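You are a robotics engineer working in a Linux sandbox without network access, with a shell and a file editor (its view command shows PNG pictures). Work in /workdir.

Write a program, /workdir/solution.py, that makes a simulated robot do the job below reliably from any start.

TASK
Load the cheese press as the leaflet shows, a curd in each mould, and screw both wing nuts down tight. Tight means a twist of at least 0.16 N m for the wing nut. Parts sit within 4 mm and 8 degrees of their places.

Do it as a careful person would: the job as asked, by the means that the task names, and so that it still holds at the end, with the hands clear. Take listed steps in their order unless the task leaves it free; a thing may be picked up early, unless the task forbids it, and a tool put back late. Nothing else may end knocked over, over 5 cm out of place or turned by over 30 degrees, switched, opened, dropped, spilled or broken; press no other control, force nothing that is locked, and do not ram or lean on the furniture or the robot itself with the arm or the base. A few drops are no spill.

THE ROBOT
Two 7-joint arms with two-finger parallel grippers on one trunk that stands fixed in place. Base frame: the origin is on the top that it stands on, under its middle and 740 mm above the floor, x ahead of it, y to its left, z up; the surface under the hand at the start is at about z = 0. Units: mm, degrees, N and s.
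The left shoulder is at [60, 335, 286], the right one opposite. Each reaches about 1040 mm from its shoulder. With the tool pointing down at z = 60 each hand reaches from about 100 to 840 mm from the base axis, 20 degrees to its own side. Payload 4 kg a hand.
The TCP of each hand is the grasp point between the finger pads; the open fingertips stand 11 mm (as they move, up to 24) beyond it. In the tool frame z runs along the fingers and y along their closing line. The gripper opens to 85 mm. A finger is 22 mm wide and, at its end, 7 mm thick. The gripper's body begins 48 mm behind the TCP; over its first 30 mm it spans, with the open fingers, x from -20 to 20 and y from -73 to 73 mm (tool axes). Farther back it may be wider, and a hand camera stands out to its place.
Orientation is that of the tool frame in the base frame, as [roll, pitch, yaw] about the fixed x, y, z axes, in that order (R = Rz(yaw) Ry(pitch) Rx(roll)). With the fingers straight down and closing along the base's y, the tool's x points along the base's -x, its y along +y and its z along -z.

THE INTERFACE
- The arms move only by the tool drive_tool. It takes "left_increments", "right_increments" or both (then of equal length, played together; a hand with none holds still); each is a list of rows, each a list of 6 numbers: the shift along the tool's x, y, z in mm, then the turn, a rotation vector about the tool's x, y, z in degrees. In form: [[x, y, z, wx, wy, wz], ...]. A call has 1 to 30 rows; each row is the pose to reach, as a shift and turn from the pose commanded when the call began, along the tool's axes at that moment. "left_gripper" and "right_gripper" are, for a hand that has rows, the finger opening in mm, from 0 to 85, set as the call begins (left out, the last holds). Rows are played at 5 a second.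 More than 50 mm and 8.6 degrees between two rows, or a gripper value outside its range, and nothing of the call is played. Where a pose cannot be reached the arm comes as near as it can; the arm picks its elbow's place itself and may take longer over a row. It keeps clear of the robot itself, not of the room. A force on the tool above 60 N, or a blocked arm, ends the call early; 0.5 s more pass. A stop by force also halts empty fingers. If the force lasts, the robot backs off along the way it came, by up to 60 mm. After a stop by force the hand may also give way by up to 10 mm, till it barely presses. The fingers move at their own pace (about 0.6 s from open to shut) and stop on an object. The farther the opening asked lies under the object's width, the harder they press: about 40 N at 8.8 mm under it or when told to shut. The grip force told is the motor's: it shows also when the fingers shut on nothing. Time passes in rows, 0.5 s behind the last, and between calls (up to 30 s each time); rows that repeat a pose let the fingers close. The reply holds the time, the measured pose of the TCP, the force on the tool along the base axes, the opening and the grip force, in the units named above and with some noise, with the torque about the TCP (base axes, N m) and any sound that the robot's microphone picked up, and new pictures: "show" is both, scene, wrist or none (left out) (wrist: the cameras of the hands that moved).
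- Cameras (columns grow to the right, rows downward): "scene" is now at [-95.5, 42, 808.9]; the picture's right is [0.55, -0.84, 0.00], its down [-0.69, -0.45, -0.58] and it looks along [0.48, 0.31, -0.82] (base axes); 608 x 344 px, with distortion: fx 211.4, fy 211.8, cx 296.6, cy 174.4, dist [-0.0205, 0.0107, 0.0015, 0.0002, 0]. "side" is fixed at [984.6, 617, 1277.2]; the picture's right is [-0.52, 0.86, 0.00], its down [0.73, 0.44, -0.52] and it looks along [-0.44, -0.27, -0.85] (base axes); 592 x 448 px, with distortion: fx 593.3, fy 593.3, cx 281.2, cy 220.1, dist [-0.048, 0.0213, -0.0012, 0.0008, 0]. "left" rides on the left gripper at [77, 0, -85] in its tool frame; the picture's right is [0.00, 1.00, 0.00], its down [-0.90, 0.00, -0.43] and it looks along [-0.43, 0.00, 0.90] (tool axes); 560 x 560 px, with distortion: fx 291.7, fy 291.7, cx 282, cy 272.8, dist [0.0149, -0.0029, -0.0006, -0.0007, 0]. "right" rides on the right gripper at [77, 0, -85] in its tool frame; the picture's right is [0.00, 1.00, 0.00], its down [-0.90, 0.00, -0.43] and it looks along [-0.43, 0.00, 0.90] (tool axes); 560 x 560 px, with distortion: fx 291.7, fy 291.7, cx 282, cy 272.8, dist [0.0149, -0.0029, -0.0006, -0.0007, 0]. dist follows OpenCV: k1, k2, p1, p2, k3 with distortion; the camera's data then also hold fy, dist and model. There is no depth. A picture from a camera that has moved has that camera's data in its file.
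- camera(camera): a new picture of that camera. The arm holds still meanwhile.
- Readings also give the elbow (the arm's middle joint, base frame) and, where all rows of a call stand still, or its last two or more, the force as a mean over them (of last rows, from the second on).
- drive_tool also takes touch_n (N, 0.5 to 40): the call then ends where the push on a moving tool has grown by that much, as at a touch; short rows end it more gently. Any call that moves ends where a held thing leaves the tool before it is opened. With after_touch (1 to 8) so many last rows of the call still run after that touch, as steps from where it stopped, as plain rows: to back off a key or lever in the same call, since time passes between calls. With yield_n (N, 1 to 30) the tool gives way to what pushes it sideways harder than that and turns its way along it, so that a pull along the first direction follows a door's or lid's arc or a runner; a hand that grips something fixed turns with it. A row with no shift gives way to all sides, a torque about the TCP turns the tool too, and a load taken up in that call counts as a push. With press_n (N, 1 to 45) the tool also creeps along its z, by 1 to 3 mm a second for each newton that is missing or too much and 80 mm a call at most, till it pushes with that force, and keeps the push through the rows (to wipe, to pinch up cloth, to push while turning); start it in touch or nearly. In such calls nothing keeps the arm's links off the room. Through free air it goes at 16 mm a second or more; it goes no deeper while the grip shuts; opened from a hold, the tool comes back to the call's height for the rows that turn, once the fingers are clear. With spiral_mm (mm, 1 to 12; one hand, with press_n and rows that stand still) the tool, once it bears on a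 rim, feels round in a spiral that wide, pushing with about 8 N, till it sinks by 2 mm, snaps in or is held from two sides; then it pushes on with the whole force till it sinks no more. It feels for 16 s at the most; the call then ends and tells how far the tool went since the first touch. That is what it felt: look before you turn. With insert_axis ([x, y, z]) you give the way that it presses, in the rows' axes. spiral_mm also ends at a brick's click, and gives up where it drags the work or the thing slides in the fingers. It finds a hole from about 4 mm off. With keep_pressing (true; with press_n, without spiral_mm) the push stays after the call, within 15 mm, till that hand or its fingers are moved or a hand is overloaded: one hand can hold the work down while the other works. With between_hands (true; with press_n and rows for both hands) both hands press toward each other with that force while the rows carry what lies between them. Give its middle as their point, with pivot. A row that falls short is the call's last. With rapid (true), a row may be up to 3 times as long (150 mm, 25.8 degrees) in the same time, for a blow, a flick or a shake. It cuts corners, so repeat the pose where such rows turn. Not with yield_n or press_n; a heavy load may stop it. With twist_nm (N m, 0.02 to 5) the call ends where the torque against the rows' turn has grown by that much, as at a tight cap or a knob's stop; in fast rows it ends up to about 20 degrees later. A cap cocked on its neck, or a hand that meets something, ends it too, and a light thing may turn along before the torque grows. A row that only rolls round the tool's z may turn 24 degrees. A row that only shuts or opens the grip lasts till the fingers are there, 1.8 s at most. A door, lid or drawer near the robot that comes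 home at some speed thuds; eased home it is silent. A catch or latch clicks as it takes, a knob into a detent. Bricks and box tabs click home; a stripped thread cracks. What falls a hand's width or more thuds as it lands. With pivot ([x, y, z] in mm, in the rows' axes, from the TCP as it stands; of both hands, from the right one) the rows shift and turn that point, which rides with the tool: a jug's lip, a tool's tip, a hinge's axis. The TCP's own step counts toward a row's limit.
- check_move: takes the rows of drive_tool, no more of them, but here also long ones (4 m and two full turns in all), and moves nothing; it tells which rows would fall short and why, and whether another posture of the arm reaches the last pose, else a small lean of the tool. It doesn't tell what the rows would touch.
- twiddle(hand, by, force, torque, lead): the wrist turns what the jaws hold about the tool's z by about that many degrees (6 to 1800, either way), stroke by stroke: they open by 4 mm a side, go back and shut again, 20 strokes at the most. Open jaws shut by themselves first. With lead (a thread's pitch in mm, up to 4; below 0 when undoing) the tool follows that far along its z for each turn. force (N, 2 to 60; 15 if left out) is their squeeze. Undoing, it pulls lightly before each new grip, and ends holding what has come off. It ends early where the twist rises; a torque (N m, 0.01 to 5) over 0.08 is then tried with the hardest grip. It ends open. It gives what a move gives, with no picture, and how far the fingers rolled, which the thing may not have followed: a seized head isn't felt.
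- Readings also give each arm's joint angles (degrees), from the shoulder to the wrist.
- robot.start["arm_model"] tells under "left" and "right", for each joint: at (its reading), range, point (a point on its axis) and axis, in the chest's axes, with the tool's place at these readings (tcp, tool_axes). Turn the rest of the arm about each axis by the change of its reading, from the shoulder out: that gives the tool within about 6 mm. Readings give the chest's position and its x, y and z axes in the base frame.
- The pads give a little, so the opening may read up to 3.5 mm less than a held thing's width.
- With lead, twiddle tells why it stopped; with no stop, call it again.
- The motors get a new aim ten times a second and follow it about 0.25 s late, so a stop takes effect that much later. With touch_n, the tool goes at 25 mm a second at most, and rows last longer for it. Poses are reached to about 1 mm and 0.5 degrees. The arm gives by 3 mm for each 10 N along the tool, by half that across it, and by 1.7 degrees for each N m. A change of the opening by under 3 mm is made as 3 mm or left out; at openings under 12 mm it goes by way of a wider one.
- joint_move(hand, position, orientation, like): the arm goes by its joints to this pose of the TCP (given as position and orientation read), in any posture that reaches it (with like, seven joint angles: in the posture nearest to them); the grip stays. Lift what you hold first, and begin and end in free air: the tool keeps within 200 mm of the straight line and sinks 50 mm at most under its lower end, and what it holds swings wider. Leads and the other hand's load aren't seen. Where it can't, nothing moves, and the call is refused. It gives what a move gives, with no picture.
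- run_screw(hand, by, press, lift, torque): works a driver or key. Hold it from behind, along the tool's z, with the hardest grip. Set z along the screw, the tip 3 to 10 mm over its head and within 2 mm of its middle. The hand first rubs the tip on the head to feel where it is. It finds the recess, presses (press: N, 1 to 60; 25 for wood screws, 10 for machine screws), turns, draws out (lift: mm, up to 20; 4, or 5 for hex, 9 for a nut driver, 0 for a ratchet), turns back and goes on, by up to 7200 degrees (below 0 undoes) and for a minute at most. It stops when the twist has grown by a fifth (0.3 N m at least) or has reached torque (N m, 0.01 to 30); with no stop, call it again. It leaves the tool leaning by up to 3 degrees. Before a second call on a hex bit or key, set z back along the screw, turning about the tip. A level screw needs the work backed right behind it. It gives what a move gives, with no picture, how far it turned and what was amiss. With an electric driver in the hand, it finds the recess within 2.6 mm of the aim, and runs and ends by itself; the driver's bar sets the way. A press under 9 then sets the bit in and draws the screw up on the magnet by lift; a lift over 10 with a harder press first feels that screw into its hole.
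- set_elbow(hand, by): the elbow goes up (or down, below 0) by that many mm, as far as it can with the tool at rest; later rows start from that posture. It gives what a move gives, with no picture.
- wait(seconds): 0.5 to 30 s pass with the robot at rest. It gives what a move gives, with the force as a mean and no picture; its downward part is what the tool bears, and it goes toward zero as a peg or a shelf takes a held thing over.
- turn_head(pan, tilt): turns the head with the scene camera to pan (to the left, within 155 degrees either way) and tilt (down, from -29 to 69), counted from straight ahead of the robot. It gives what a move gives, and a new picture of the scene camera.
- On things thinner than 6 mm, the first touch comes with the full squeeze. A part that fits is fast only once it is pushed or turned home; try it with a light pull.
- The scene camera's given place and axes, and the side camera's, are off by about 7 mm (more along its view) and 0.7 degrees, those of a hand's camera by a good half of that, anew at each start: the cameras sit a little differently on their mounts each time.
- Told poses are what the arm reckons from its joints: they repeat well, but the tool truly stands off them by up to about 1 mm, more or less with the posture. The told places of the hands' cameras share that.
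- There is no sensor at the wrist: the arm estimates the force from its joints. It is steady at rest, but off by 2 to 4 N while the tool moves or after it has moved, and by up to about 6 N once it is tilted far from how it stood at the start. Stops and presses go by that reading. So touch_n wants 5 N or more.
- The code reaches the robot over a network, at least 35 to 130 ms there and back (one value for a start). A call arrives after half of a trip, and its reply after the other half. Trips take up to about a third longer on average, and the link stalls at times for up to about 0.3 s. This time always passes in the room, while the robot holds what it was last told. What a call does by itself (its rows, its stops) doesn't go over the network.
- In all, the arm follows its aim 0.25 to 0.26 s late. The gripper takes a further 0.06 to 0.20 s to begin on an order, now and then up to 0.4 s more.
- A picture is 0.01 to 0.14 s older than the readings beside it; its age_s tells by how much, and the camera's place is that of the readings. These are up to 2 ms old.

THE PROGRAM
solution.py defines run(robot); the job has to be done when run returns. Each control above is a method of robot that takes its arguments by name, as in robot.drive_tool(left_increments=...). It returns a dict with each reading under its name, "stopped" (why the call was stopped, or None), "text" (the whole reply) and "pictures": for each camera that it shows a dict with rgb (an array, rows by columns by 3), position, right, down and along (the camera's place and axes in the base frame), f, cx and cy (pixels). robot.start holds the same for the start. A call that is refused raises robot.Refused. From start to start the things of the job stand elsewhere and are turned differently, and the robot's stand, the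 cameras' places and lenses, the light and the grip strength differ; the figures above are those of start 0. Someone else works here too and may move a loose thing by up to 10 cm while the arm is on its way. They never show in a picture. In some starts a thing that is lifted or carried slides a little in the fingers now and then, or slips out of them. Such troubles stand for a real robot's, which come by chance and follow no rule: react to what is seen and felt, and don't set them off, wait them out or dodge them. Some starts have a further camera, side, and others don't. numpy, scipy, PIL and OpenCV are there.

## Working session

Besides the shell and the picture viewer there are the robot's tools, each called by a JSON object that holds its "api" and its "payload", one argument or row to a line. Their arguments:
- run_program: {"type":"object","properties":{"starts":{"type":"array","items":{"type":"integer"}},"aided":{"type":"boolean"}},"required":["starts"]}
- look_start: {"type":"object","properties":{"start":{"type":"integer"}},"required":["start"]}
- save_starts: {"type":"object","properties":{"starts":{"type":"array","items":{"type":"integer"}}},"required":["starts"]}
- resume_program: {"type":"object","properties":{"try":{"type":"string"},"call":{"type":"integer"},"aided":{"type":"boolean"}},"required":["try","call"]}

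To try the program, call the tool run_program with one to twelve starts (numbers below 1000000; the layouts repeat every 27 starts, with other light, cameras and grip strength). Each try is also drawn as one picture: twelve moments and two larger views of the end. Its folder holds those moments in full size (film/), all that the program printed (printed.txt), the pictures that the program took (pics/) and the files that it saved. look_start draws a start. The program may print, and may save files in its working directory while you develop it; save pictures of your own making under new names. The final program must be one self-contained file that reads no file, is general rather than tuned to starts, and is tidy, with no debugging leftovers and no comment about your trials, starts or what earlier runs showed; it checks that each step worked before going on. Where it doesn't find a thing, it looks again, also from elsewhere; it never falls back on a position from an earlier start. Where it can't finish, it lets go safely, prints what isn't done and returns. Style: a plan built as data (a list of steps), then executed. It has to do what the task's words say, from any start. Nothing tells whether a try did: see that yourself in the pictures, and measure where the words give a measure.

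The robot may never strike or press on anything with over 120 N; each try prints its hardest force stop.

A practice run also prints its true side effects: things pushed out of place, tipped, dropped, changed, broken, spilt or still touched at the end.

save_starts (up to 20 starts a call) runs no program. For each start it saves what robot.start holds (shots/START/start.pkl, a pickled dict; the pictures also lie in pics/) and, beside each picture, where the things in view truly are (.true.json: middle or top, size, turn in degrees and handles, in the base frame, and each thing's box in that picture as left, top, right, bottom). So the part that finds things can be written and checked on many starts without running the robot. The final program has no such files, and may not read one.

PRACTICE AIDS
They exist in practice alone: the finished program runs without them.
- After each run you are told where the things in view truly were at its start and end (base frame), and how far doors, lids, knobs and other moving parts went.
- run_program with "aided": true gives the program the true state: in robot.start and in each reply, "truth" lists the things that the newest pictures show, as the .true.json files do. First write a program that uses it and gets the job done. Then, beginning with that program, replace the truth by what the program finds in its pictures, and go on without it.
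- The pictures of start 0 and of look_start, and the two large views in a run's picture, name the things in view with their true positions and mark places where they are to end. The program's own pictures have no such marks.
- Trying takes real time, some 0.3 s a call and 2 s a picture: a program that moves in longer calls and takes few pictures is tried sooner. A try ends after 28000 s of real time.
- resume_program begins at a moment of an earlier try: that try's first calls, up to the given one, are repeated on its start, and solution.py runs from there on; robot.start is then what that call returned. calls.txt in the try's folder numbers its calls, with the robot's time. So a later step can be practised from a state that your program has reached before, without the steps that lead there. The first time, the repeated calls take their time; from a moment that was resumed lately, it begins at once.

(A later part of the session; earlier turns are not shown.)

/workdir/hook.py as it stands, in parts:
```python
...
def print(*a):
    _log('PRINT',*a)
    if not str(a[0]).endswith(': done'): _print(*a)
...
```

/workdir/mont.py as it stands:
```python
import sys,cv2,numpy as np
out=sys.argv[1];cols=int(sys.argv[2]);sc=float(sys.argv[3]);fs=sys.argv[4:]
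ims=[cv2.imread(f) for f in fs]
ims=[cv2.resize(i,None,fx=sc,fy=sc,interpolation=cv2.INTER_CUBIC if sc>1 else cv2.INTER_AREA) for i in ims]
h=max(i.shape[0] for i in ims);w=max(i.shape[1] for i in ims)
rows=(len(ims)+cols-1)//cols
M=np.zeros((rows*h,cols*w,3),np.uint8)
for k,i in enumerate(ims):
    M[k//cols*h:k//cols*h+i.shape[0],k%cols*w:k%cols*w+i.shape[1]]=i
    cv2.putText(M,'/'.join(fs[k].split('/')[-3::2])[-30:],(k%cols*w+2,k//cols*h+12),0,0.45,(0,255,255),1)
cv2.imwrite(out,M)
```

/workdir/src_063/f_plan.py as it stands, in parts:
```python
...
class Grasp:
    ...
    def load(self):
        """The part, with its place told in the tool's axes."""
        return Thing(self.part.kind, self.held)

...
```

```bash
cd /workdir && sed -n 340,661p src/f_plan.py
```

```text
        """The tool poses that set the held part at its place, with their costs, the best first."""
        if abs(grasp.lean) > grasp.hold.lean:
            return []
        arm, seat = grasp.arm, shifted(self.seat(step), step.fall * UP)
        yaws = np.arange(0, 360, 180 if step.kind in LONG_PARTS else 10)
        poses = np.array([seat @ pose_of(rotation=turn(yaw * UP)) @ inverse(grasp.held) for yaw in yaws])
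        cost = self.rate(arm, poses, grasp.release, np.r_[0, np.arange(8, step.over, 16), step.over], ignore=[part])
        if step.kind is NUT:
            cost += [0 if np.isfinite(c) and self.can_turn(arm, pose, START_TURN) else np.inf for pose, c in zip(poses, cost)]
        cost += ((grasp.lean - 8) / 35) ** 2 + 7 * arm.blind
        return [(cost[i], poses[i]) for i in np.argsort(cost) if np.isfinite(cost[i])]

    def aimed(self, step, grasp, like):
        """The tool pose nearest to a planned one that sets the part, as it is held now, at its place."""
        seat = shifted(self.seat(step), step.fall * UP)
        yaw = bearing((like @ grasp.held)[:3, 0]) - bearing(seat[:3, 0])
        if step.kind in LONG_PARTS:
            yaw = 180 * round(yaw / 180)
        return seat @ pose_of(rotation=turn(yaw * UP)) @ inverse(grasp.held)

    def can_turn(self, arm, pose, by):
        """Whether the hand can turn this far clockwise from the pose, within the wrist's range."""
        turned = np.array([pose @ pose_of(rotation=turn(angle * UP)) for angle in np.linspace(0, by, 13)])
        return arm.ease(turned).min() > 0 and self.room(arm, turned, CLEAR_OF_WINGS, self.scene.of(NUT)).min() > 0

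    def turning_start(self, place, first):
        """An arm that can work a nut at this place, and the heading at which its strokes begin."""
        for arm in sorted(self.arms, key=lambda arm: arm is not first):
            start = bearing(place - arm.shoulder) + 140
            if self.can_turn(arm, tool_pose(place, start), 280):
                return arm, start
        raise Trouble("no arm can turn the nut")

    def headroom(self, arm, pose, opening, most):
        """How far the hand can go straight up from the pose, up to the given height."""
        lifts = np.linspace(0, max(most, 0), 13)
        poses = shifted(pose, lifts[:, None] * UP)
        room, ease = self.room(arm, poses, opening), arm.ease(poses)
        free = (room > min(2, room[0]) - 1) & (ease > min(3, ease[0]) - 1)
        return lifts[np.cumprod(free).sum() - 1]

    def lookout(self, grasp):
        """The pose high over a grasp from which its part is first looked at."""
        arm = grasp.arm
        for height in np.arange(self.headroom(arm, grasp.pose, grasp.opening, FIRST_LOOK), HOVER, -25):
            with suppress(Blocked):
                return self.route(arm, arm.parking, shifted(grasp.pose, height * UP), grasp.opening)[-1]
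        return shifted(grasp.pose, HOVER * UP)

    def viewpoints(self, point, first, height):
        """Arms and tool poses at this height whose cameras look at the point, the handiest first."""
        options = []
        for arm in (arm for arm in self.arms if not arm.blind):
            poses = np.array([tool_pose(np.zeros(3), heading, lean) for heading in range(0, 360, 20) for lean in (0, 20, 45)])
            camera, along = poses[:, :3, :3] @ CAMERA[0], poses[:, :3, :3] @ CAMERA[1]
            poses[:, :3, 3] = point - camera + along * ((height + camera[:, 2] - point[2]) / along[:, 2])[:, None]
            for pose, cost in zip(poses, self.rate(arm, poses, 85, (-15, 0, 15))):
                if np.isfinite(cost):
                    options.append((cost + self.travel(arm, arm.aim, pose) + (arm is not first), arm, pose))
        return [option[1:] for option in sorted(options, key=lambda option: option[0])]

    def direct(self, step, part, arms=None, leans=LEANS):
        """The best way to take the part straight to its place, or None."""
        best = None
        for arm in arms or self.arms:
            known = {}
            for grasp in sorted(self.grasps(arm, part, leans), key=lambda grasp: grasp.cost):
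                if best and grasp.cost > best.cost:
                    break
                key = (round(grasp.lean), *np.round(grasp.held[:3, 3]))
                if key not in known:
                    known[key] = self.seatings(step, grasp, part)
                if known[key]:
                    cost, goal = min(((cost + self.travel(arm, grasp.pose, goal), goal) for cost, goal in known[key]),
                                     key=lambda option: option[0])
                    best = cheapest([best, Carry(grasp, goal, grasp.cost + cost, True)])
        return best

    def travel(self, arm, start, end):
        a, b = arm.polar(start), arm.polar(end)
        return np.linalg.norm(end[:2, 3] - start[:2, 3]) / 800 + abs(a[3] - b[3]) / 500

    def free_spots(self, part):
        """Places on the bare table with room for the part and a hand."""
        x, y = np.meshgrid(np.arange(150, 900, 30), np.arange(-750, 750, 30))
        spots = np.r_[np.c_[x.ravel(), y.ravel(), np.full(x.size, 4)], [[*part.middle[:2], 4]]]
        gaps = self.elbow_room(spots, part) - min(part.kind.radius, 50)
        return spots[gaps > 25, :2], gaps[gaps > 25]

    def elbow_room(self, points, part):
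        """How far points just over the table lie from other things and from a strip along its edge."""
        gaps = [thing.distance(points, 150.0) for thing in self.scene.besides(part)]
        return np.min([*gaps, self.scene.on_table(points) - 45], axis=0)

    def room_on_table(self, part, poses):
        """How much bare table there would be round the part at each of these poses."""
        footprints = np.array([carry(pose, part.kind.edges[::3, 0]) * [1, 1, 0] + 4 * UP for pose in poses])
        return self.elbow_room(footprints.reshape(-1, 3), part).reshape(len(poses), -1).min(1)

    def settings(self, grasp, part, spot, lying=False):
        """The tool poses that set the held part down at a spot, upright or lying, with their costs."""
        arm, options = grasp.arm, []
        headings = np.arange(0, 360, 15)
        for left in {0, 0 if lying else SELF_RIGHTING.get(part.kind, 0)}:
            lean = np.sign(grasp.lean) * (abs(grasp.lean) - 90 * lying - left)
            if abs(grasp.held[1, 2]) > 0.3:
                lean = heading_and_lean(grasp.pose)[1]
            if abs(lean) > 70 or (left and abs(grasp.lean) < 50):
                continue
            poses = np.array([tool_pose(np.zeros(3), heading, lean) for heading in headings])
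            corners = carry(poses[0] @ grasp.held, part.kind.corners)
            fall = max(0, corners[:, 2].min() - hand_over_table(poses[0], grasp.release))
            if fall > (10 if part.kind in SELF_RIGHTING else 0.5):
                continue
            middles = (poses @ grasp.held)[:, :3] @ np.r_[part.kind.middle, 1]
            poses = shifted(poses, np.c_[spot - middles[:, :2], np.full(len(poses), fall - corners[:, 2].min())])
            cost = self.rate(arm, poses, grasp.release, (0, 8, 20, 38, HOVER), ignore=[part])
            cost[self.room_on_table(part, poses @ grasp.held) < 15] = np.inf
            cost += left / 10 + fall / 4 + (lean / 60) ** 2 + np.array([self.travel(arm, grasp.pose, pose) for pose in poses])
            options += [(c, pose) for c, pose in zip(cost, poses) if np.isfinite(c)]
        return sorted(options, key=lambda option: option[0])

    def anywhere(self, grasp):
        """A tool pose that sets the held part down near by, standing or lying."""
        here = replace(grasp, pose=grasp.arm.aim)
        part = Thing(grasp.part.kind, here.pose @ grasp.held)
        for spot in self.handy_spots(part.middle[:2], part, grasp.arm, grasp.arm, 12):
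            for lying in (False, True):
                for _, goal in self.settings(here, part, spot, lying)[:1]:
                    return goal
        raise Trouble("there is no place to set the part down")

    def handy_spots(self, toward, part, giver, taker, count):
        """A few free spots, well apart, that are easy to reach for both arms and lie on the part's way."""
        spots, gaps = self.free_spots(part)
        reach = [np.linalg.norm(spots - arm.shoulder[:2], axis=1) for arm in (giver, taker)]
        way = np.linalg.norm(spots - part.middle[:2], axis=1) + np.linalg.norm(spots - toward, axis=1)
        effort = (way / 800 + np.maximum(0, 70 - gaps) / 30 + np.maximum(0, np.abs(reach[1] - 470) - 130) / 40
                  + np.maximum(0, np.abs(reach[0] - 520) - 170) / 60)
        chosen = []
        for spot in spots[np.argsort(effort)]:
            if len(chosen) < count and all(np.linalg.norm(spot - other) > 70 for other in chosen):
                chosen.append(spot)
        return chosen

    def takers(self, step, part):
        """The arms that could fit the part once they held it upright."""
        model, spot = Thing(part.kind, np.eye(4)), (0, UPRIGHT_HOLDS[part.kind].sides[0])
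        return [arm for arm in self.arms
                if any(self.seatings(step, self.grasp_at(arm, model, 0, lean, spot), part) for lean in (0, 24))]

    def by_table(self, step, part):
        """The best way to stand the part on the table so that it can go to its place from there, or None."""
        best, takers = None, self.takers(step, part)
        for arm in self.arms:
            grasps = sorted(self.grasps(arm, part), key=lambda grasp: -grasp.cost)
            grasps = {round(grasp.lean / 10): grasp for grasp in grasps if abs(grasp.lean) < 70 + SELF_RIGHTING.get(part.kind, 0)}
            grasps = sorted(grasps.values(), key=lambda grasp: grasp.cost + max(0, abs(grasp.lean) - 55) / 8)[:3]
            for taker in takers if grasps else ():
                for number, spot in enumerate(self.handy_spots(self.seat(step)[:2, 3], part, arm, taker, 8)):
                    if not best or number < 2:
                        best = cheapest([best, *(self.stopover(step, part, grasp, spot, taker) for grasp in grasps)])
        return best

    def stopover(self, step, part, grasp, spot, taker):
        for cost, goal in self.settings(grasp, part, spot)[:8 if part.kind.period else 1]:
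            with supposing(part, part.kind.resting(UPRIGHT, *spot, bearing((goal @ grasp.held)[:3, 0]))):
                onward = self.direct(step, part, [taker], (0,) if step.kind is NUT else (0, 24))
            if onward:
                return Carry(grasp, goal, 2 + grasp.cost + cost + onward.cost, False)
        return None

    def aside(self, step, part):
        """The best way to lay the part on its side where it is easy to stand up, or None."""
        best = None
        for arm in self.arms:
            grasps = sorted(self.grasps(arm, part) or self.rough_grasps(arm, part), key=lambda grasp: grasp.cost)
            for grasp in [grasp for grasp in grasps if part.tilt < 135 or abs(grasp.lean) < 140][:3]:
                for number, spot in enumerate(self.handy_spots(self.seat(step)[:2, 3], part, arm, arm, 8)):
                    if best and number > 1:
                        break
                    for cost, goal in self.settings(grasp, part, spot, lying=True)[::2]:
                        if not best or 5 + grasp.cost + cost < best.cost:
                            with supposing(part, goal @ grasp.held):
                                onward = [next_grasp.cost + cost for taker in self.arms
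                                          for next_grasp in self.grasps(taker, part, (-35, 35)) if abs(next_grasp.lean) < 60
                                          for cost, _ in self.settings(next_grasp, part, spot)[:1]]
                            best = cheapest([best, onward and Carry(grasp, goal, 4 + grasp.cost + cost + min(onward), False)])
        return best

    def by_dragging(self, step, part):
        """The best way to draw a long part over the table by one end till it can be taken by its middle, or None."""
        ends = part.kind.corners[:, 0].max() * np.array([-0.75, -0.5, 0.5, 0.75]) if part.kind in LONG_PARTS else ()
        grasps = [cheapest(self.grasps(arm, part, LEANS[:9], along)) for arm in self.arms for along in ends]
        best, least = None, min(10, self.room_on_table(part, [part.pose])[0] - 1)
        ways = level(bearing(part.pose[:3, 0]) + np.arange(0, 360, 30))
        for length, way, yaw in product((50, 90, 140), ways, (0, -18, 18, -36, 36)):
            move, drags = nudged(np.eye(4), part.middle, np.r_[length * way, yaw * UP]), []
            for grasp in filter(None, grasps):
                poses = np.array(straight(grasp.pose, move @ grasp.pose, 15, 4))
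                if self.room_on_table(part, poses @ inverse(grasp.pose) @ part.pose).min() > least:
                    cost = self.rate(grasp.arm, poses, grasp.release, (0, HOVER), ignore=[part]).max()
                    drags.append(Carry(grasp, poses[-1], 4 + grasp.cost + cost + length / 200, False, True))
            drag = cheapest(drags)
            if drag and drag.cost < (best.cost if best else np.inf):
                with supposing(part, move @ part.pose):
                    onward = [replace(grasp, cost=grasp.cost + 4) for arm in self.arms for grasp in self.grasps(arm, part)]
                    onward = cheapest([*onward, self.direct(step, part)])
                best = cheapest([best, onward and replace(drag, cost=drag.cost + onward.cost)])
        return best

    def by_tipping(self, step, part):
        """The best way to tip the bar over from its narrow side, or None."""
        options, across = [], level(bearing(part.axis))
        for way in (across, -across) if part.kind is BAR and part.tilt >= 50 else ():
            edge = part.middle + 10 * way - 18 * UP
            moves = np.array([nudged(np.eye(4), edge, np.r_[3 * UP, angle * np.cross(UP, way)]) for angle in (14, 28, 42, 90)])
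            if self.room_on_table(part, moves[-1:] @ part.pose)[0] < 5:
                continue
            for grasp in (grasp for arm in self.arms for grasp in self.rough_grasps(arm, part)):
                poses = np.r_[moves[:3] @ grasp.pose, [moves[2] @ shifted(grasp.pose, HOVER * UP)]]
                cost = self.rate(grasp.arm, poses, grasp.release, (0, 20), ignore=[part]).max()
                if np.isfinite(cost):
                    options.append(Carry(grasp, poses[2], 3 + grasp.cost + cost, False, True))
        return cheapest(options)

    def into_the_open(self, step, part):
        """The best way to take the part, as it lies, to a spot with more room round it, or None."""
        options = []
        for grasp in filter(None, (cheapest(self.grasps(arm, part) + self.rough_grasps(arm, part)) for arm in self.arms)):
            for spot in self.handy_spots(self.seat(step)[:2, 3], part, grasp.arm, grasp.arm, 10):
                shift = np.r_[spot - part.middle[:2], -part.corners[:, 2].min()]
                goals = np.array([nudged(grasp.pose, part.middle, np.r_[shift, yaw * UP]) for yaw in range(0, 360, 30)])
                cost = self.rate(grasp.arm, goals, grasp.release, (0, 8, 20, 38, HOVER), ignore=[part])
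                cost[self.room_on_table(part, goals @ grasp.held) < 15] = np.inf
                if np.isfinite(cost.min()) and np.linalg.norm(shift) > 50:
                    options.append(Carry(grasp, goals[cost.argmin()], 12 + grasp.cost + cost.min(), False))
                    break
        return cheapest(options)

    def choose(self, step, parts):
        """What to do next with one of these parts, or None."""
        for _ in range(6):
            best = None
            for way in (self.direct, self.by_table, self.aside, self.by_dragging, self.by_tipping, self.into_the_open):
                best = cheapest([best, *(way(step, part) for part in parts)])
                if best and best.cost < (5 if way == self.direct else 11):
                    break
            if not best or self.passable(step, best):
                return best
        return None

    def passable(self, step, option):
        """Whether the arm gets to the grasp and on from there. If not, these poses are shunned from now on."""
        grasp, arm = option.grasp, option.grasp.arm
        try:
            self.route(arm, arm.parking, shifted(grasp.pose, HOVER * UP), grasp.opening)
            if not option.dragged:
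                over = shifted(option.goal, (step.over if option.final else LIFT) * UP)
                self.route(arm, shifted(grasp.pose, LIFT * UP), over, grasp.hold.width, grasp.load, [grasp.part])
            return True
        except Blocked:
            self.shun(arm, grasp.pose)
            self.shun(arm, option.goal)
            return False

    def route(self, arm, start, end, opening, load=None, ignore=()):
        """Poses from start to end: straight up, round the shoulder no higher than is needed, and straight down."""
        tops = [thing.corners[:, 2].max() for thing in self.scene.loose(*LONG_PARTS, *SMALL_PARTS) if thing not in ignore]
        hanging = 25 if load is None else -(carry(start @ load.pose, load.kind.corners)[:, 2].min() - start[2, 3])
        floor = min(max(tops, default=25), 75) + 20 + hanging
        middle = (start[:3, 3] + end[:3, 3]) / 2
        sidesteps = [[shifted(end, 150 * level(way))] for way in range(0, 360, 45)]
        sidesteps += [[shifted(start, 150 * level(way))] for way in range(0, 360, 90)]
        detours = [[arm.from_polar([radius, bearing(middle - arm.shoulder), middle[2], twist, 0])]
                   for radius in (430, 300, 600) for twist in (0, 90, -90)]
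        detours += [[shifted(start, 150 * level(a)), shifted(end, 170 * level(b))]
                    for a in range(0, 360, 90) for b in range(0, 360, 60)]
        best, least = None, np.inf
        for number, stops in enumerate([[]] + sidesteps + detours):
            if best is not None and number > len(sidesteps) + 1:
                break
            corners = [start, *stops, end]
            way = np.array([start] + [pose for a, b in zip(corners, corners[1:]) for pose in arm.arc(a, b, 24, 7.6)])
            way[:, 2, 3] = floor if load is not None else np.maximum(floor, np.linspace(start[2, 3], end[2, 3], len(way)))
            if len(way) > least:
                continue
            poses = self.lifted(arm, way, start, end, opening, load, ignore)
            if poses is not None:
                cost = len(way) + np.maximum(0, poses[:, 2, 3] - way[0, 2, 3]).sum() / (60 if load is not None else 400)
                if cost < least:
                    best, least = poses, cost
                if not stops and (load is None or poses[:, 2, 3].max() < max(floor, end[2, 3]) + 45):
                    break
        if best is None:
            raise Blocked("there is no free way for the arm")
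        return list(best)

    def lifted(self, arm, way, start, end, opening, load, ignore):
        """The way, raised over what stands in it and joined to its start and end, or None."""
        margin, sag = (14, 0) if load is None else (8, SAG)
        heights, waiting = np.full(len(way), np.nan), np.arange(len(way))
        for lift in np.arange(0, 330, 15):
            poses = shifted(way[waiting], lift * UP)
            free = arm.ease(poses) > 0
            if free.any():
                free[free] = self.room(arm, shifted(poses[free], -sag * UP), opening, ignore, load, margin=margin) > 0
            heights[waiting[free]], waiting = poses[free, 2, 3], waiting[~free]
            if not len(waiting):
                break
        else:
            return None
        heights = np.lib.stride_tricks.sliding_window_view(np.pad(heights, 1, "edge"), 3).max(1)
        if load is not None:
            heights = np.minimum(np.maximum.accumulate(heights), np.maximum.accumulate(heights[::-1])[::-1])
        way = shifted(way, (heights - way[:, 2, 3])[:, None] * UP)
        ends = [start, *way, end]
        poses = np.array([pose for a, b in zip(ends, ends[1:]) for pose in straight(a, b, 30, 8.3)])
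        room = self.room(arm, np.r_[poses, [start]], opening, ignore, load)
        return poses if arm.ease(poses).min() > min(0, arm.ease(start)) - 2 and room.min() > min(0, room[-1]) - 1 else None
```

```bash
cd /workdir && P=runs/064_start2072/pics; python3 mont.py /tmp/m.png 3 0.75 $P/094_left.png $P/096_left.png $P/115_left.png $P/120_left.png $P/123_left.png $P/127_left.png; for n in 096 115; do python3 -c "
import json;d=json.load(open('$P/${n}_left.json'));print(d.get('position'),d.get('along'))"; done
```

```text
[435.4, 371.0, 219.4] [-0.0352, 0.2308, -0.9724]
[439.8, 378.0, 371.4] [-0.0153, 0.0933, -0.9955]
```

View /tmp/m.png

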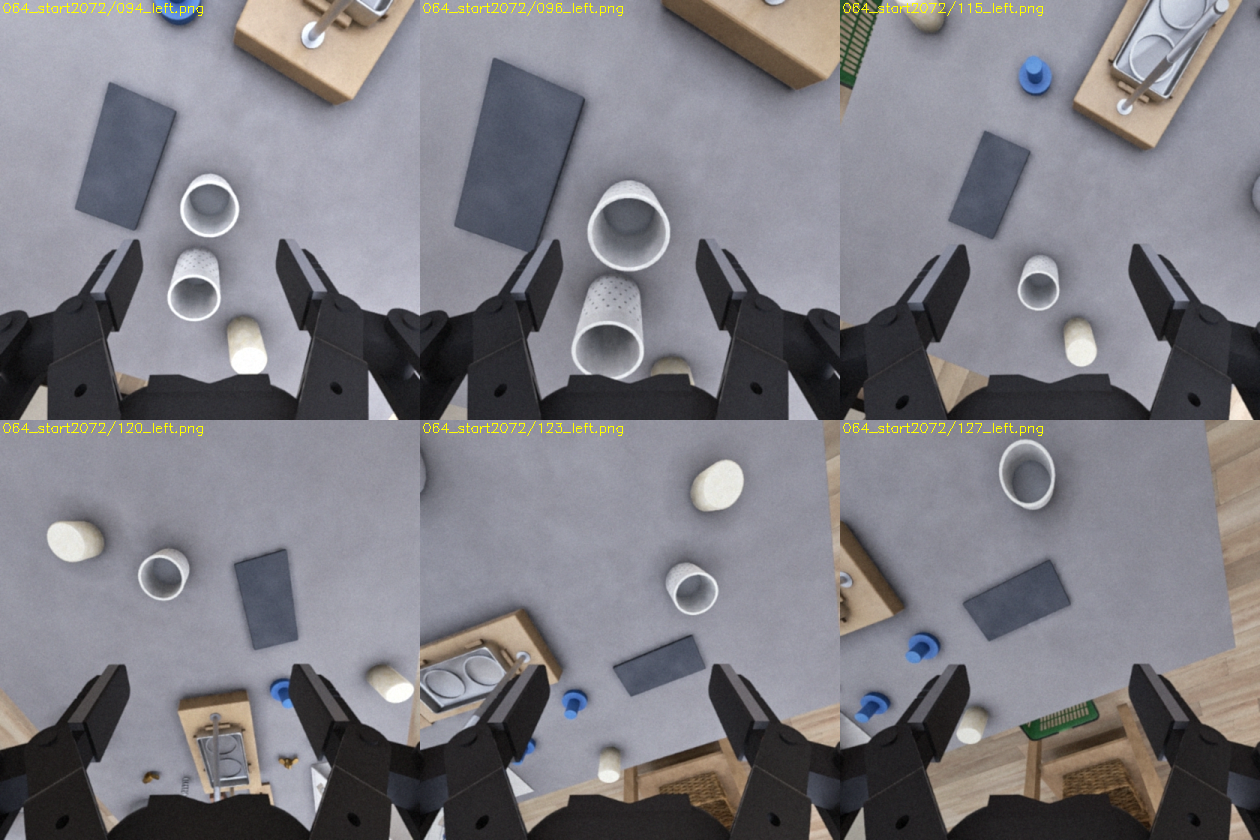

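```bash
cd /workdir && python3 - <<'E'
import json,glob,numpy as np
fs=sorted(glob.glob('runs/064_start2066/pics/*_right.json'),key=lambda f:int(f.split('/')[-1].split('_')[0]))
for f in fs:
    d=json.load(open(f)); p=np.array(d['position']);a=np.array(d['along'])
    t=p-a*p[2]/a[2]
    if np.linalg.norm(t[:2]-[325,-537])<110: print(f.split('/')[-1],p.round(),t.round())
E
grep -n "def refine" -A32 src/e_scene.py; grep -n "def lay_flat" -A16 src/e_scene.py
```

```text
026_right.json [ 432. -592.  400.] [ 277. -485.    0.]
028_right.json [ 382. -660.  418.] [ 396. -583.    0.]
297_right.json [ 211. -647.  215.] [ 239. -484.   -0.]
299_right.json [ 211. -648.  150.] [ 230. -535.    0.]
303_right.json [ 212. -648.   95.] [ 224. -576.    0.]
404_right.json [ 264. -562.  244.] [ 335. -531.    0.]
413_right.json [ 431. -529.  130.] [ 281. -542.    0.]
417_right.json [ 356. -550.  372.] [ 322. -539.    0.]
421_right.json [ 169. -593.  351.] [ 325. -537.    0.]
425_right.json [ 243. -394.  350.] [ 327. -541.    0.]
430_right.json [ 267. -564.  247.] [ 332. -534.    0.]
438_right.json [ 428. -507.  129.] [ 283. -551.    0.]
442_right.json [ 356. -551.  371.] [ 322. -539.    0.]
449_right.json [ 169. -593.  350.] [ 325. -534.    0.]
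456_right.json [ 243. -394.  351.] [ 327. -538.    0.]
491_right.json [ 433. -592.  400.] [ 277. -483.    0.]
493_right.json [ 384. -659.  416.] [ 395. -582.    0.]
523_right.json [ 447. -548.  401.] [ 256. -550.    0.]
538_right.json [ 265. -564.  246.] [ 335. -532.    0.]
543_right.json [ 420. -524.  215.] [ 257. -549.    0.]
545_right.json [ 417. -524.  149.] [ 304. -541.    0.]
749_right.json [ 540. -491.  213.] [ 386. -544.    0.]
751_right.json [ 540. -496.  146.] [ 434. -529.    0.]
260:    def refine(self, thing, views, reaches=(3, 2, 2)):
261-        """Fits a loose thing to the views, flat or leaning. Returns whether they show it."""
262-        others, lead = self.besides(thing), 0.2 if self.lay_flat(thing) else 0.04
263-        flat, leaning = self.flattened(thing), replace(thing)
264-        roll = 10 if thing.kind is NUT and abs(flat.tilt - 90) < 1 else FIXED
265-        shift = 30 if thing.kind in SMALL_PARTS else 1       # the ends of a long thing may be out of view
266-        fit([flat], views, others, (shift, shift, FIXED, roll, FIXED, 30), reaches, axes=turn(bearing(flat.axis) * UP))
267-        fit([leaning], views, others, (30, 30, 1, 4, 4, 30) if thing.kind in SMALL_PARTS else on_level(shift), reaches)
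268-        lowest = leaning.corners[:, 2].min()
269-        if lowest < 5 and thing.kind in SMALL_PARTS:
270-            leaning.pose = shifted(leaning.pose, -lowest * UP)
271-            fit([leaning], views, others, (30, 30, FIXED, 0.3, 0.3, 30), reaches)
272-        best = right_way_round(flat if flat.score + lead > leaning.score else leaning, views, others)
273-        thing.pose, thing.score = best.pose, best.score
274-        return thing.score + coils(thing, views, others) > 0.8 if thing.kind is SPRING else thing.score > 0.42
275-
276-    def fit_press(self, views, support):
277-        """Fits the press with all that is on it to the views, and then the support alone, which has some play.
278-        Returns False if the views should show the press and don't."""
279-        groups = []
280-        for slack, reaches in ((0.3, (5, 3, 2, 2)), (10, (16, 10, 5, 3, 2))):
281-            groups.append([replace(thing) for thing in self.placed.values()])
282-            fit(groups[-1], views, self.besides(*self.placed.values()), on_level(slack, slack), reaches, as_one=True)
283-        still, pushed = ([thing.score for thing in group] for group in groups)
284-        if max(*still, *pushed) < 0.4:
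285-            return max(thing.sight for thing in groups[0]) < 25
286-        self.relocate(self.placed["base"], groups[int(sum(pushed) > 1.15 * sum(still))][0].pose)
287-        if support.kind is not BASE:
288-            seen = replace(support)
289-            fit([seen], views, self.besides(support), on_level(0.15, 0.1), (3, 2, 2))
290-            if seen.score > 0.45:
291-                support.pose = seen.pose
292-        return True
248:    def lay_flat(self, thing):
249-        """Sets the thing exactly on what it rests on, unless it seems to lean on something."""
250-        flat = self.flattened(thing)
251-        if flat.axis @ thing.axis < 0.9:
252-            return False
253-        outline = carry(flat.pose, flat.kind.edges[:, 0]) * [1, 1, 0] + 4 * UP
254-        alone = all(other.distance(outline, 5.0).min() > 3 for other in self.besides(thing))
255-        rise = flat.corners[:, 2] - thing.corners[:, 2]
256-        if alone or (np.ptp(rise) < 5.5 and abs(rise.mean()) < 3):
257-            thing.pose = flat.pose
258-        return thing.pose is flat.pose
259-
260-    def refine(self, thing, views, reaches=(3, 2, 2)):
261-        """Fits a loose thing to the views, flat or leaning. Returns whether they show it."""
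262-        others, lead = self.besides(thing), 0.2 if self.lay_flat(thing) else 0.04
263-        flat, leaning = self.flattened(thing), replace(thing)
264-        roll = 10 if thing.kind is NUT and abs(flat.tilt - 90) < 1 else FIXED
```

```bash
cd /workdir && P=runs/064_start2066/pics; python3 mont.py /tmp/m.png 4 0.62 $P/404_right.png $P/413_right.png $P/417_right.png $P/430_right.png $P/438_right.png $P/538_right.png $P/543_right.png $P/545_right.png
```

```text
(no output)
```

View /tmp/m.png

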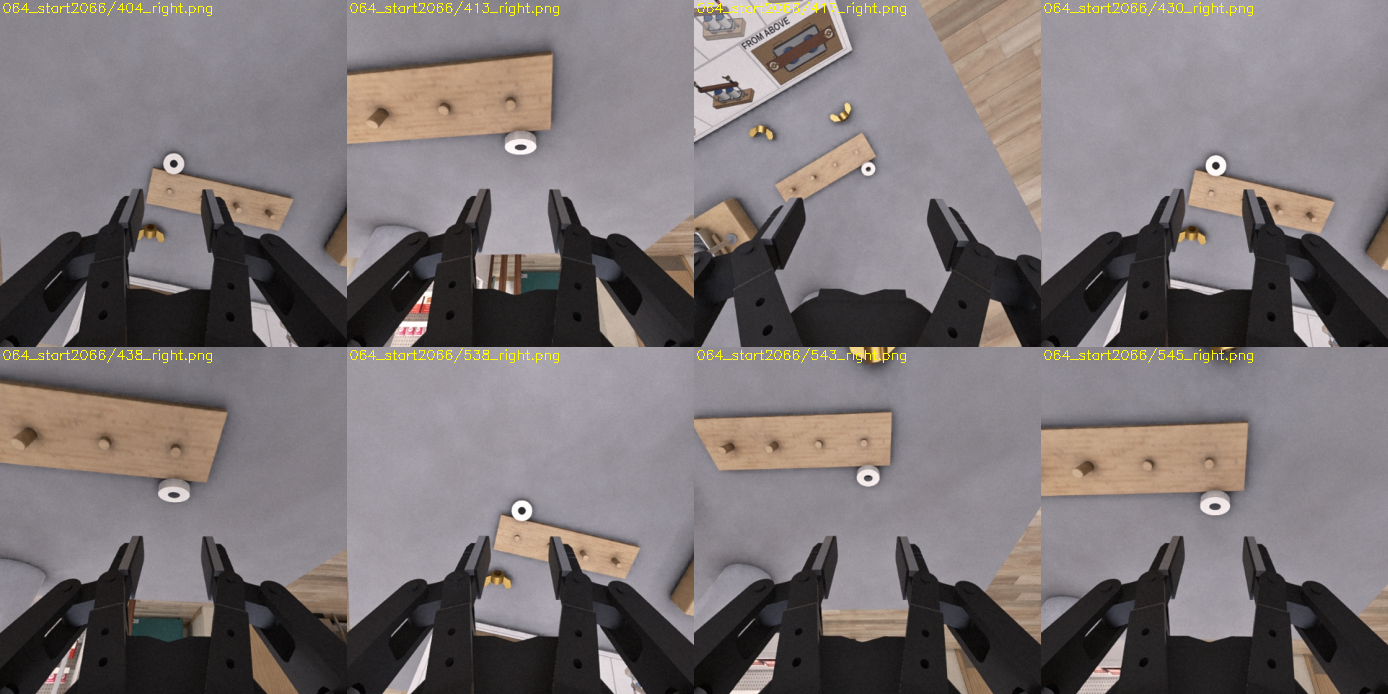

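```bash
cd /workdir && cat t2020.py | head -40; sed -n 1,247p src/e_scene.py
```

```text
from dev import *
import pickle,os
run='runs/050_start2020'
eyes,V=load(run,last=61)
sc=Scene([np.array([60,335,286.]),np.array([60,-335,286.])])
sc.take_stock(V,eyes.values())
print(len(sc.things),[k.name for k in sc.missing()])
base=sc.of(BASE)[0]; sc.placed['base']=base
tray=sc.of(TRAY)[0]; tray.pose=pose_of([247,-103,35],base.pose[:3,:3]); sc.placed['tray']=tray
m=sc.of(MOULD); m[0].pose=pose_of([252,-141,39]); m[1].pose=pose_of([242,-64,39]); sc.placed['first mould'],sc.placed['second mould']=m
curd=min(sc.of(CURD),key=lambda t:np.linalg.norm(t.middle-[580,136,27]))
job=Job.__new__(Job); job.scene=sc; job.planner=Planner(sc,[])
def views(*ns): return [load(run,eyes,n,n)[1][0] for n in ns]
if __name__=='__main__':
  for ns in [(191,),(232,),(232,235,242),(245,248),(326,328),(365,),(372,),(380,),(365,372),(365,372,380),(380,389)]:
    W=views(*ns); o=[]
    for step in PLAN[3:5]:
        s=job.seated(step,curd,W); o.append(f'{s.score:.2f}/{s.sight:.0f} {s.middle}')
    print(ns,*o)
  for ns in [(245,248,251),(365,372,380)]:
    W=views(*ns); f=sc.search(CURD,W,np.array([252,-141,70.]),160,curd); print(ns,f and (f.score,f.look,f.middle,f.tilt))
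# ---------------------------------------------------------------- what stands where

SMALL_PARTS = (FOLLOWER, CURD, MOULD, NUT, WASHER, SPRING)
LONG_PARTS = (TRAY, BAR)
BOARDS = (SLATE, PEG_BOARD)
LEAST_MERIT, CLEAR_MERIT = 0.17, 0.35
TABLE_BOUNDS = (-200, -1000), (1300, 1000)


def clash(thing, others):
    """How deep the thing would reach into the others."""
    depth, points = -1.0, np.r_[thing.corners, [thing.middle]]
    for other in others:
        apart = np.linalg.norm(other.middle - thing.middle)
        if other.kind is thing.kind and apart < 0.8 * thing.kind.radius:
            return np.inf
        if apart < other.kind.radius + thing.kind.radius:
            depth = max(depth, -other.distance(points, 1).min(), -thing.distance(other.middle[None], 1)[0])
    return depth


def merit(thing):
    return thing.score * thing.look


def rock(thing, views, others):
    """Tries whether the thing fits the views better when it leans on something."""
    views = [view for view in views if view.shows(thing.corners).any()]
    top = np.r_[thing.middle[:2], thing.corners[:, 2].max()]
    tilts = [np.zeros(3), *(18 * level(np.arange(0, 360, 60)))]
    tries = [replace(thing, pose=nudged(thing.pose, top, np.r_[0, 0, 2, tilt])) for tilt in tilts]
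    for other in tries:
        fit([other], views, others, LOOSE, (5, 3, 2, 2))
        other.score -= 0.02
    return max([thing, *tries], key=merit)


def propped(thing, others):
    """The thing as it would come to rest on the others if it were let down from above."""
    points, heights = carry(thing.pose, thing.kind.feelers), np.arange(0, 170, 2)
    foot = np.r_[thing.middle[:2], points[:, 2].min()]
    columns = points[:, None] * [1, 1, 0] + (heights[:, None] + 1) * UP
    filled = np.any([other.distance(columns, 3.0) < 2 for other in others], axis=0)
    tops = np.where(filled[:, -1], 0, (filled * heights).max(1))
    *slope, height = linprog(UP, -((points - foot) * [1, 1, 0] + UP), -tops, bounds=(None, None)).x
    return replace(thing, pose=nudged(thing.pose, foot, np.r_[0, 0, height - foot[2], swing(UP, unit(UP - [*slope, 0]))]))


def lined_up(thing, views, others):
    """The pose of a long thing, moved along its length where the brightness at its ends and holes clearly asks for that."""
    kind, tries = replace(thing.kind, paint="steel"), []
    for ahead in range(-108, 109, 6):
        seen, support = Thing(kind, thing.pose @ pose_of([ahead, 0, 0])), 0 if ahead else 2
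        fit([seen], views, others, (3, 0.3, *[FIXED] * 4), (10, 5, 3), axes=thing.pose[:3, :3])
        for _, rate, offset, strength, trust in filter(None, (trace(seen, view, others, 4) for view in views)):
            crosswise = np.abs(unit(rate) @ seen.pose[:3, 0]) > 0.3
            support += (crosswise * trust * (strength * agreement(offset / 2) - 0.35)).sum()
        tries.append((support, seen.pose))
    return max(tries, key=lambda option: option[0])[1]


def drain_holes(mould, views):
    """How clearly the views show a ring of dark spots just over the mould's floor."""
    normals = level(np.arange(0, 360, 4)) @ mould.pose[:3, :3].T
    points = mould.pose[:3, 3] + 29 * normals + np.arange(6, 13)[:, None, None] * mould.axis
    dips = [np.zeros(100)]
    for view in views:
        brightness = sample(view.tones, view.project(points)[0])[..., 0]
        beside = np.minimum(np.roll(brightness, 2, 1), np.roll(brightness, -2, 1))
        facing = (unit(view.pose[:3, 3] - points) * normals).sum(-1) > 0.5
        dips.append((beside - brightness)[facing & view.shows(points)])
    return min(0.2, 30 * np.clip(np.concatenate(dips) - 0.02, 0, 0.2).mean())


def coils(spring, views, others):
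    """How well fine texture fills the spring's outline in the views and leaves the strips beside it bare."""
    along, across = (grid.ravel() for grid in np.meshgrid(np.linspace(-16, 16, 7), (-16, -5, 0, 5, 16)))
    sums, counts, beside = np.zeros(2), np.ones(2), (np.abs(across) > 9).astype(int)
    for view in views:
        origin = view.pose[:3, 3]
        points = spring.middle + np.c_[along, across] @ [spring.axis, unit(np.cross(spring.axis, origin - spring.middle))]
        weight = view.shows(points) * (300 / np.linalg.norm(origin - spring.middle)) ** 4
        for other in others:        # some things show such texture themselves, also from behind the spring
            weight *= ~other.hides(origin, points + (other.kind in (MOULD, SPRING, WASHER)) * (points - origin))
        sums += np.bincount(beside, weight * sample(view.tones, view.project(points)[0])[:, 3])
        counts += np.bincount(beside, weight)
    return sums / counts @ [1, -1]


def right_way_round(thing, views, others):
    """The thing, turned end for end where it is a mould that fits the views better so, or where its ends are alike."""
    other = thing.reversed()
    if thing.kind is MOULD:
        fit([other], views, others, on_level(1, FIXED), (2, 2))
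        return max(thing, other, key=lambda mould: mould.score + drain_holes(mould, views))
    return other if thing.kind.reversible and thing.tilt > 100 else thing


def curd_in(mould, views, others):
    """A curd, fitted to the views as if it lay in the mould. That counts for less where the mould's rim doesn't show."""
    curd, mould = Thing(CURD, shifted(mould.pose, 4 * UP)), replace(mould)
    fit([curd], views, others, on_level(3, 10))
    fit([mould], views, (), on_level(1.5, FIXED), (4, 3, 2))
    return replace(curd, score=curd.score * min(1, mould.score / 0.7))


def curd_on(mould, views, others):
    """A curd, fitted to the views as if it had caught on the mould's rim."""
    tries = [Thing(CURD, pose_of(mould.pose[:3, 3] + 66 * UP, turn(tilt))) for tilt in 14 * level(np.arange(0, 360, 45))]
    for curd in tries:
        fit([curd], views, others, LOOSE, (8, 5, 3, 2))
        curd.look = curd.score
    return max(tries, key=merit)


def spot(kind, chart, others, where, rests=None, supports=(0.0,), slack=LOOSE, reaches=(5, 3, 2, 2)):
    """Things of this kind in the chart's views, the likeliest first."""
    guesses = [guess for rest in rests or kind.rests for support in supports
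               for guess in chart.guesses(kind, rest, support, kind.count + 1, where)]
    guesses = [guess for guess in sorted(guesses, key=lambda guess: -guess.look) if clash(guess, others) < 9][:10]
    for guess in guesses:
        fit([guess], [view for view in chart.views if view.shows(guess.corners).any()], others, slack, reaches)
        if kind is SPRING and guess.tilt > 10:
            guess.look = coils(guess, chart.views, others)
        if kind is BASE:        # its load hides much of its colour
            guess.look = guess.score ** 2
    found = []
    for guess in sorted(guesses, key=merit, reverse=True):
        if len(found) < kind.count and merit(guess) > LEAST_MERIT / 2 and clash(guess, found) < 4.5:
            if kind in SMALL_PARTS and kind is not SPRING and (guess.score < 0.7 or 5 < guess.tilt % 90 < 85):
                guess = rock(guess, chart.views, others)
            if merit(guess) > LEAST_MERIT and clash(guess, [*others, *found]) < 4.5:
                found.append(right_way_round(guess, chart.views, others))
    return found


def caught_on_rods(base):
    """The ways in which the bar may lie with one end on top of a rod."""
    level_bar = pose_of(ROD_TOP * UP)
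    return [Thing(BAR, base.pose @ nudged(level_bar, np.array([side * ROD_X, 0, ROD_TOP]), np.r_[0, 0, 0, 0, -side * slope, 0]))
            for side, slope in product((-1, 1), (2, 9, 16, 23))]


def spot_askew(kind, chart, others, where):
    """Long things of this kind that lie across others, judged by their edges alone."""
    guesses = [guess for rest in kind.rests for support in range(0, 150, 14)
               for guess in chart.guesses(kind, rest, support, 3, where)]
    guesses = [propped(guess, others) for guess in sorted(guesses, key=lambda guess: -guess.look)[:16]]
    guesses += [guess for other in others if kind is BAR and other.kind is BASE for guess in caught_on_rods(other)]
    for guess in guesses:
        views = [view for view in chart.views if view.shows(guess.corners).any()]
        fit([guess], views, others, LOOSE, (16, 10, 6, 4, 3, 2))
        if guess.score > 0.5:
            guess.pose = lined_up(guess, views, others)
            fit([guess], views, others, LOOSE, (4, 3, 2))
        guess.look = guess.score ** 2
    return [guess for guess in guesses if merit(guess) > LEAST_MERIT and clash(guess, others) < 4.5]


def spot_leaflet(views, others):
    """The leaflet on its stand: a slanted sheet that all views show as white, with nothing white round it."""
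    chart = Chart(views, *TABLE_BOUNDS, others, cell=8)
    across, along = np.meshgrid([-228, *np.linspace(-198, 198, 9), 228], [-18, *np.linspace(12, 285, 6), 315])
    points = carry(SHEET, np.stack([across, along, 0 * along], -1))
    signs = np.where((np.abs(across) < 210) & (np.abs(along - 148) < 148), 1, -1)
    layers = [blur(chart.layer("white", row[0, 2]), 1) for row in points]
    places = np.c_[chart.cells().reshape(-1, 2), np.zeros(layers[3].size)][np.argsort(-blur(layers[3], 12).ravel())[:3000]]
    guesses = []
    for rotation in turn(np.arange(0, 360, 5)[:, None] * UP):
        looks = sum(chart.at(layer, places[:, None] + row @ rotation.T) @ sign for layer, row, sign in zip(layers, points, signs))
        guesses.append(Thing(LEAFLET, pose_of(places[looks.argmax()], rotation), look=looks.max() / (signs > 0).sum()))
    guesses = sorted(guesses, key=lambda guess: -guess.look)[:8]
    for guess in guesses:
        fit([guess], views, others, on_level(), (20, 12, 8, 5, 3, 3))
    return max(guesses, key=merit)


class Scene:
    """All that is known to stand on the table."""

    def __init__(self, shoulders):
        self.robot = [Thing(MAST, np.eye(4))] + [Thing(COLUMN, pose_of(shoulder * [1, 1, 0])) for shoulder in shoulders]
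        self.things, self.placed, self.missed = [], {}, []
        self.grid, self.margin = Chart([], *TABLE_BOUNDS, cell=4), None

    def of(self, *kinds):
        return [thing for thing in self.things if thing.kind in kinds]

    def loose(self, *kinds):
        return [thing for thing in self.of(*kinds) if thing not in self.placed.values()]

    def besides(self, *things):
        return [thing for thing in self.robot + self.things if thing not in things]

    def missing(self):
        return [kind for kind in (BASE, LEAFLET, *LONG_PARTS, *SMALL_PARTS) if len(self.of(kind)) < kind.count]

    def on_table(self, points):
        """How far inside the table's edge the points lie."""
        return self.grid.at(self.margin, points)

    def take_stock(self, views, eyes):
        """Finds everything in a round of views, and learns on the way how the cameras sit."""
        self.things = []
        near = [view for view in views if view.on_hand]
        chart = Chart(near, *TABLE_BOUNDS, self.robot, self.grid.cell)
        table, self.margin = chart.table(), chart.inside_table()
        for kind in (BASE, BAR, FOLLOWER, *BOARDS):
            guesses = chart.guesses(kind, kind.rests[0], 0, kind.count, table & chart.vacant(self.things))
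            self.things += [guess for guess in guesses if guess.look > 0.35]
        fit(self.things, views, self.robot, on_level(), (14, 10, 6, 4, 3, 2), eyes)
        self.things = [thing for thing in self.things if thing.score > 0.35]
        leaflet, cells = spot_leaflet(views, self.robot), chart.cells()[table]
        self.things = self.of(BASE, *BOARDS) + ([leaflet] if leaflet.look > 0.1 else [])
        chart = Chart(near, cells.min(0), cells.max(0), self.robot + self.of(LEAFLET))
        table = chart.table()
        for kind in (BAR, *SMALL_PARTS[:-1], TRAY, SPRING):
            where = table & chart.vacant([thing for thing in self.things if thing.kind not in BOARDS])
            self.things += spot(kind, chart, self.besides(), where, kind.rests[:2 if kind in SMALL_PARTS else 1],
                                (0, 8) if kind in SMALL_PARTS else (0,))
        flat = [thing for thing in self.things if self.lay_flat(thing) and thing.kind not in (SPRING, NUT, LEAFLET)]
        fit(flat, views, self.besides(*flat), on_level(), (3, 2, 2), eyes)
        for thing in self.of(*SMALL_PARTS):
            self.refine(thing, near)

    def heights(self, thing):
        """The heights of the level surfaces that the thing could rest on."""
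        heights = [0.0]
        for other in self.besides(thing, *self.robot):
            for solid in other.kind.solids if other.tilt < 5 else ():
                top = carry(other.pose, solid.corners)[:, 2].max()
                if other.distance(np.array([[*thing.middle[:2], top - 1]]))[0] < 0:
                    heights.append(top)
                heights += [carry(other.pose, hole.corners)[:, 2].min() for hole in solid.holes
                            if hole.bore_distance(carry(inverse(other.pose), thing.middle)) < 0]
        return np.array(heights)

    def flattened(self, thing):
        """The thing as it would rest freely on what is under it."""
        tilt = min(thing.kind.tilts, key=lambda tilt: abs(tilt - thing.tilt))
        flat, wings = thing, thing.pose[:3, 0]
        if thing.kind is NUT and tilt > 100:
            flat = flat.turned(swing(wings, level(bearing(wings))))
        flat = flat.turned(swing(flat.axis, turn(tilt * level(bearing(flat.axis) + 90)) @ UP))
        gaps = self.heights(thing) - flat.corners[:, 2].min()
        return Thing(thing.kind, shifted(flat.pose, gaps[np.abs(gaps).argmin()] * UP))
```

```bash
cd /workdir && sed -n 293,340p src/e_scene.py; cat dev.py | head -60; grep -n "^def fit" -A56 src/d_vision.py
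```

```text
    def relocate(self, thing, pose):
        """Notes a new pose of a thing. What is fitted to the press goes along with its base."""
        if thing.kind is BASE:
            if pose[:3, 0] @ thing.pose[:3, 0] < 0:
                pose = pose @ pose_of(rotation=turn(180 * UP))
            for part in self.placed.values():
                if part is not thing:
                    part.pose = pose @ inverse(thing.pose) @ part.pose
        thing.pose = pose

    def catch_up(self, views, around, radius, sought):
        """Follows up the small parts round a place that have been knocked away from where they were."""
        for thing in self.loose(*SMALL_PARTS):
            if thing is not sought and np.linalg.norm((thing.middle - around)[:2]) < radius:
                before = thing.pose
                found = not self.refine(thing, views) and self.search(thing.kind, views, thing.middle, radius, thing)
                thing.pose = found.pose if found and merit(found) > CLEAR_MERIT else before

    def search(self, kind, views, around, radius, instead=None):
        """Looks for a thing of this kind that isn't among the known ones, in any way that it may have come to rest.
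        A find counts for less where such a thing has been missed before."""
        chart = Chart(views, around[:2] - radius, around[:2] + radius, self.robot + self.of(LEAFLET))
        where = self.on_table(chart.cells()) > 0
        others = self.besides(instead, *(self.placed.values() if kind is BASE else ()))
        if kind is BASE:
            return max(spot(kind, chart, others, where, None, (0,), on_level(), (14, 8, 5, 3, 2)), key=merit, default=None)
        found = spot(kind, chart, others, where, None, (0, 8), LOOSE, (8, 5, 3, 2))
        on_press = where & ~chart.vacant(self.of(BASE))
        if on_press.any():
            tops = {round(thing.corners[:, 2].max() / 6) * 6 for thing in self.placed.values() if thing.kind is not BASE}
            found += spot(kind, chart, others, on_press, None, (37, *tops), LOOSE, (8, 5, 3, 2))
        if kind is CURD:
            curds = [way(mould, views, others) for mould in self.of(MOULD) for way in (curd_in, curd_on)]
            known = [other for other in others if other.kind is CURD]
            found += [curd for curd in curds if merit(curd) > LEAST_MERIT and clash(curd, known) < 4.5]
        if kind in LONG_PARTS and all(thing.score < 0.8 for thing in found):
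            found += spot_askew(kind, chart, others, where)
        for thing in found:
            thing.look *= 0.6 ** sum(gone.kind is kind and np.linalg.norm(gone.middle - thing.middle) < 8 for gone in self.missed)
        return max(found, key=merit, default=None)


import glob,json,sys,time,types,numpy as np,cv2
np.set_printoptions(suppress=True,precision=2,linewidth=200)
src=''.join(open(f).read() for f in sorted(glob.glob('/workdir/src/*.py')))
open('/tmp/sol_dev.py','w').write(src); sys.path.insert(0,'/tmp')
from sol_dev import *
import sol_dev as S
from cam import hcat,vcat
NAMES={'cheese follower':FOLLOWER,'cheese mould':MOULD,'cheese press base':BASE,'coil spring':SPRING,'fresh curd':CURD,'leaflet':LEAFLET,'pressing bar':BAR,'thick washer':WASHER,'whey tray':TRAY,'wing nut':NUT,'slate board':SLATE,'peg board':PEG_BOARD}
def picture(f):
    d=json.load(open(f.replace('.png','.json'))); d['rgb']=cv2.imread(f)[...,::-1]; return d
_a=np.radians(25.5); MOUNT=pose_of([77,0,-85],np.array([[0,1,0],[-np.cos(_a),0,-np.sin(_a)],[-np.sin(_a),0,np.cos(_a)]]).T)
def new_eyes(): return {'left':Eye(3,.4),'right':Eye(3,.4),'scene':Eye(7,.7)}
def load(run,eyes=None,first=1,last=10**6):
    eyes=eyes or new_eyes(); V=[]
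    for f in sorted(glob.glob(f'{run}/pics/*.png'),key=lambda f:int(f.split('/')[-1].split('_')[0])):
        n,c=f.split('/')[-1][:-4].split('_')
        if first<=int(n)<=last and c in eyes:
            v=View(picture(f),eyes[c],np.eye(4) if c!='scene' else None); v.tool=v.tool if c=='scene' else v.told@inverse(MOUNT); v.file=f; v.cam=c; v.n=int(n); V.append(v)
    return eyes,V
def truth(run):
    out=[]
    for t in json.load(open(run+'/survey.json'))['truth']:
        k=NAMES[t['name']]; R=turn([90,0,0]) if k is NUT else ON_SIDE if t['tilt']==90 else UPRIGHT
        th=Thing(k,k.resting(R,*t['centre'][:2],t['yaw'],t['foot_top_z'][0])); th.t=t; out.append(th)
    return out
def draw(view,things,scale=1,col=(0,255,0),reach=None):
    im=cv2.resize(view.rgb[...,::-1].copy(),None,fx=scale,fy=scale,interpolation=cv2.INTER_CUBIC)
    for t in things:
        tr=trace(t,view,[o for o in things if o is not t],reach or 2)
        if tr is None: continue
        for (u,v),o,s in zip(view.project(tr[0])[0],tr[2],tr[3]):
            c=col if (s>.5 and abs(o)<1.2) else (0,0,255)
            cv2.circle(im,(int(((u+.5)*scale-.5)*8),int(((v+.5)*scale-.5)*8)),4 if scale>1 else 1,c,-1,shift=3)
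    return im
def crop(view,things,thing,size=250,half=None):
    uv,l=view.project(thing.middle); h=half or max(20,int(thing.kind.radius*1.3*view.lens[0,0]/l[2])); s=size/(2*h)
    return cv2.getRectSubPix(draw(view,things,s),(size,size),tuple(map(float,(uv+.5)*s-.5)))
297:def fit(things, views, others=(), slack=LOOSE, reaches=(5, 3, 2, 2), eyes=(), axes=np.eye(3), as_one=False):
298-    """Moves the things, and the given eyes on their mounts, till their edges lie on those in the views.
299-    slack tells how far a thing may shift along and turn about the axes. Sets each thing's score."""
300-    leaders = {thing: things[0] if as_one else thing for thing in things}
301-    blocks = {item: slice(6 * i, 6 * i + 6) for i, item in enumerate([*dict.fromkeys(leaders.values()), *eyes])}
302-    both = np.kron(np.eye(2), axes)
303-    stiffness = np.kron(np.eye(len(blocks)), both @ np.diag(np.array(slack, float) ** -2) @ both.T)
304-    moved = np.zeros(6 * len(blocks))
305-    for eye in eyes:
306-        stiffness[blocks[eye], blocks[eye]] = np.diag(eye.slack ** -2)
307-        moved[blocks[eye]] = np.r_[eye.mount[:3, 3], Rotation.from_matrix(eye.mount[:3, :3]).as_rotvec(degrees=True)]
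308-    for reach in reaches:
309-        matrix, vector = stiffness.copy(), -stiffness @ moved
310-        pivots = {thing: leader.middle for thing, leader in leaders.items()}
311-        for thing, leader in leaders.items():
312-            hiders, agreed, thing.sight = [t for t in [*things, *others] if t is not thing], 0.0, 0.0
313-            for view in views:
314-                traced = trace(thing, view, hiders, reach)
315-                if traced is None:
316-                    continue
317-                points, rate, offset, strength, trust = traced
318-                rows = np.zeros((len(points), len(moved)))
319-                rows[:, blocks[leader]] = np.c_[rate, np.radians(np.cross(points - pivots[thing], rate))]
320-                if view.eye in blocks:
321-                    lever = np.radians(np.cross(points - view.pose[:3, 3], rate))
322-                    rows[:, blocks[view.eye]] = -np.c_[rate @ view.pose[:3, :3], lever @ view.pose[:3, :3]]
323-                weight = strength * trust / (1 + (offset / (0.3 * reach)) ** 2) * min(1, 40 / trust.sum()) * 2
324-                matrix += rows.T @ (rows * weight[:, None])
325-                vector += rows.T @ (offset * weight)
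326-                agreed += (strength * trust * agreement(offset)).sum()
327-                thing.sight += trust.sum()
328-            thing.score = agreed / (thing.sight + 8)
329-        step = np.linalg.solve(matrix, vector)
330-        moved += step
331-        for thing, leader in leaders.items():
332-            thing.pose = nudged(thing.pose, pivots[thing], step[blocks[leader]])
333-        for eye in eyes:
334-            eye.mount = eye.mount @ pose_of(step[blocks[eye]][:3], turn(step[blocks[eye]][3:]))
335-
336-
```

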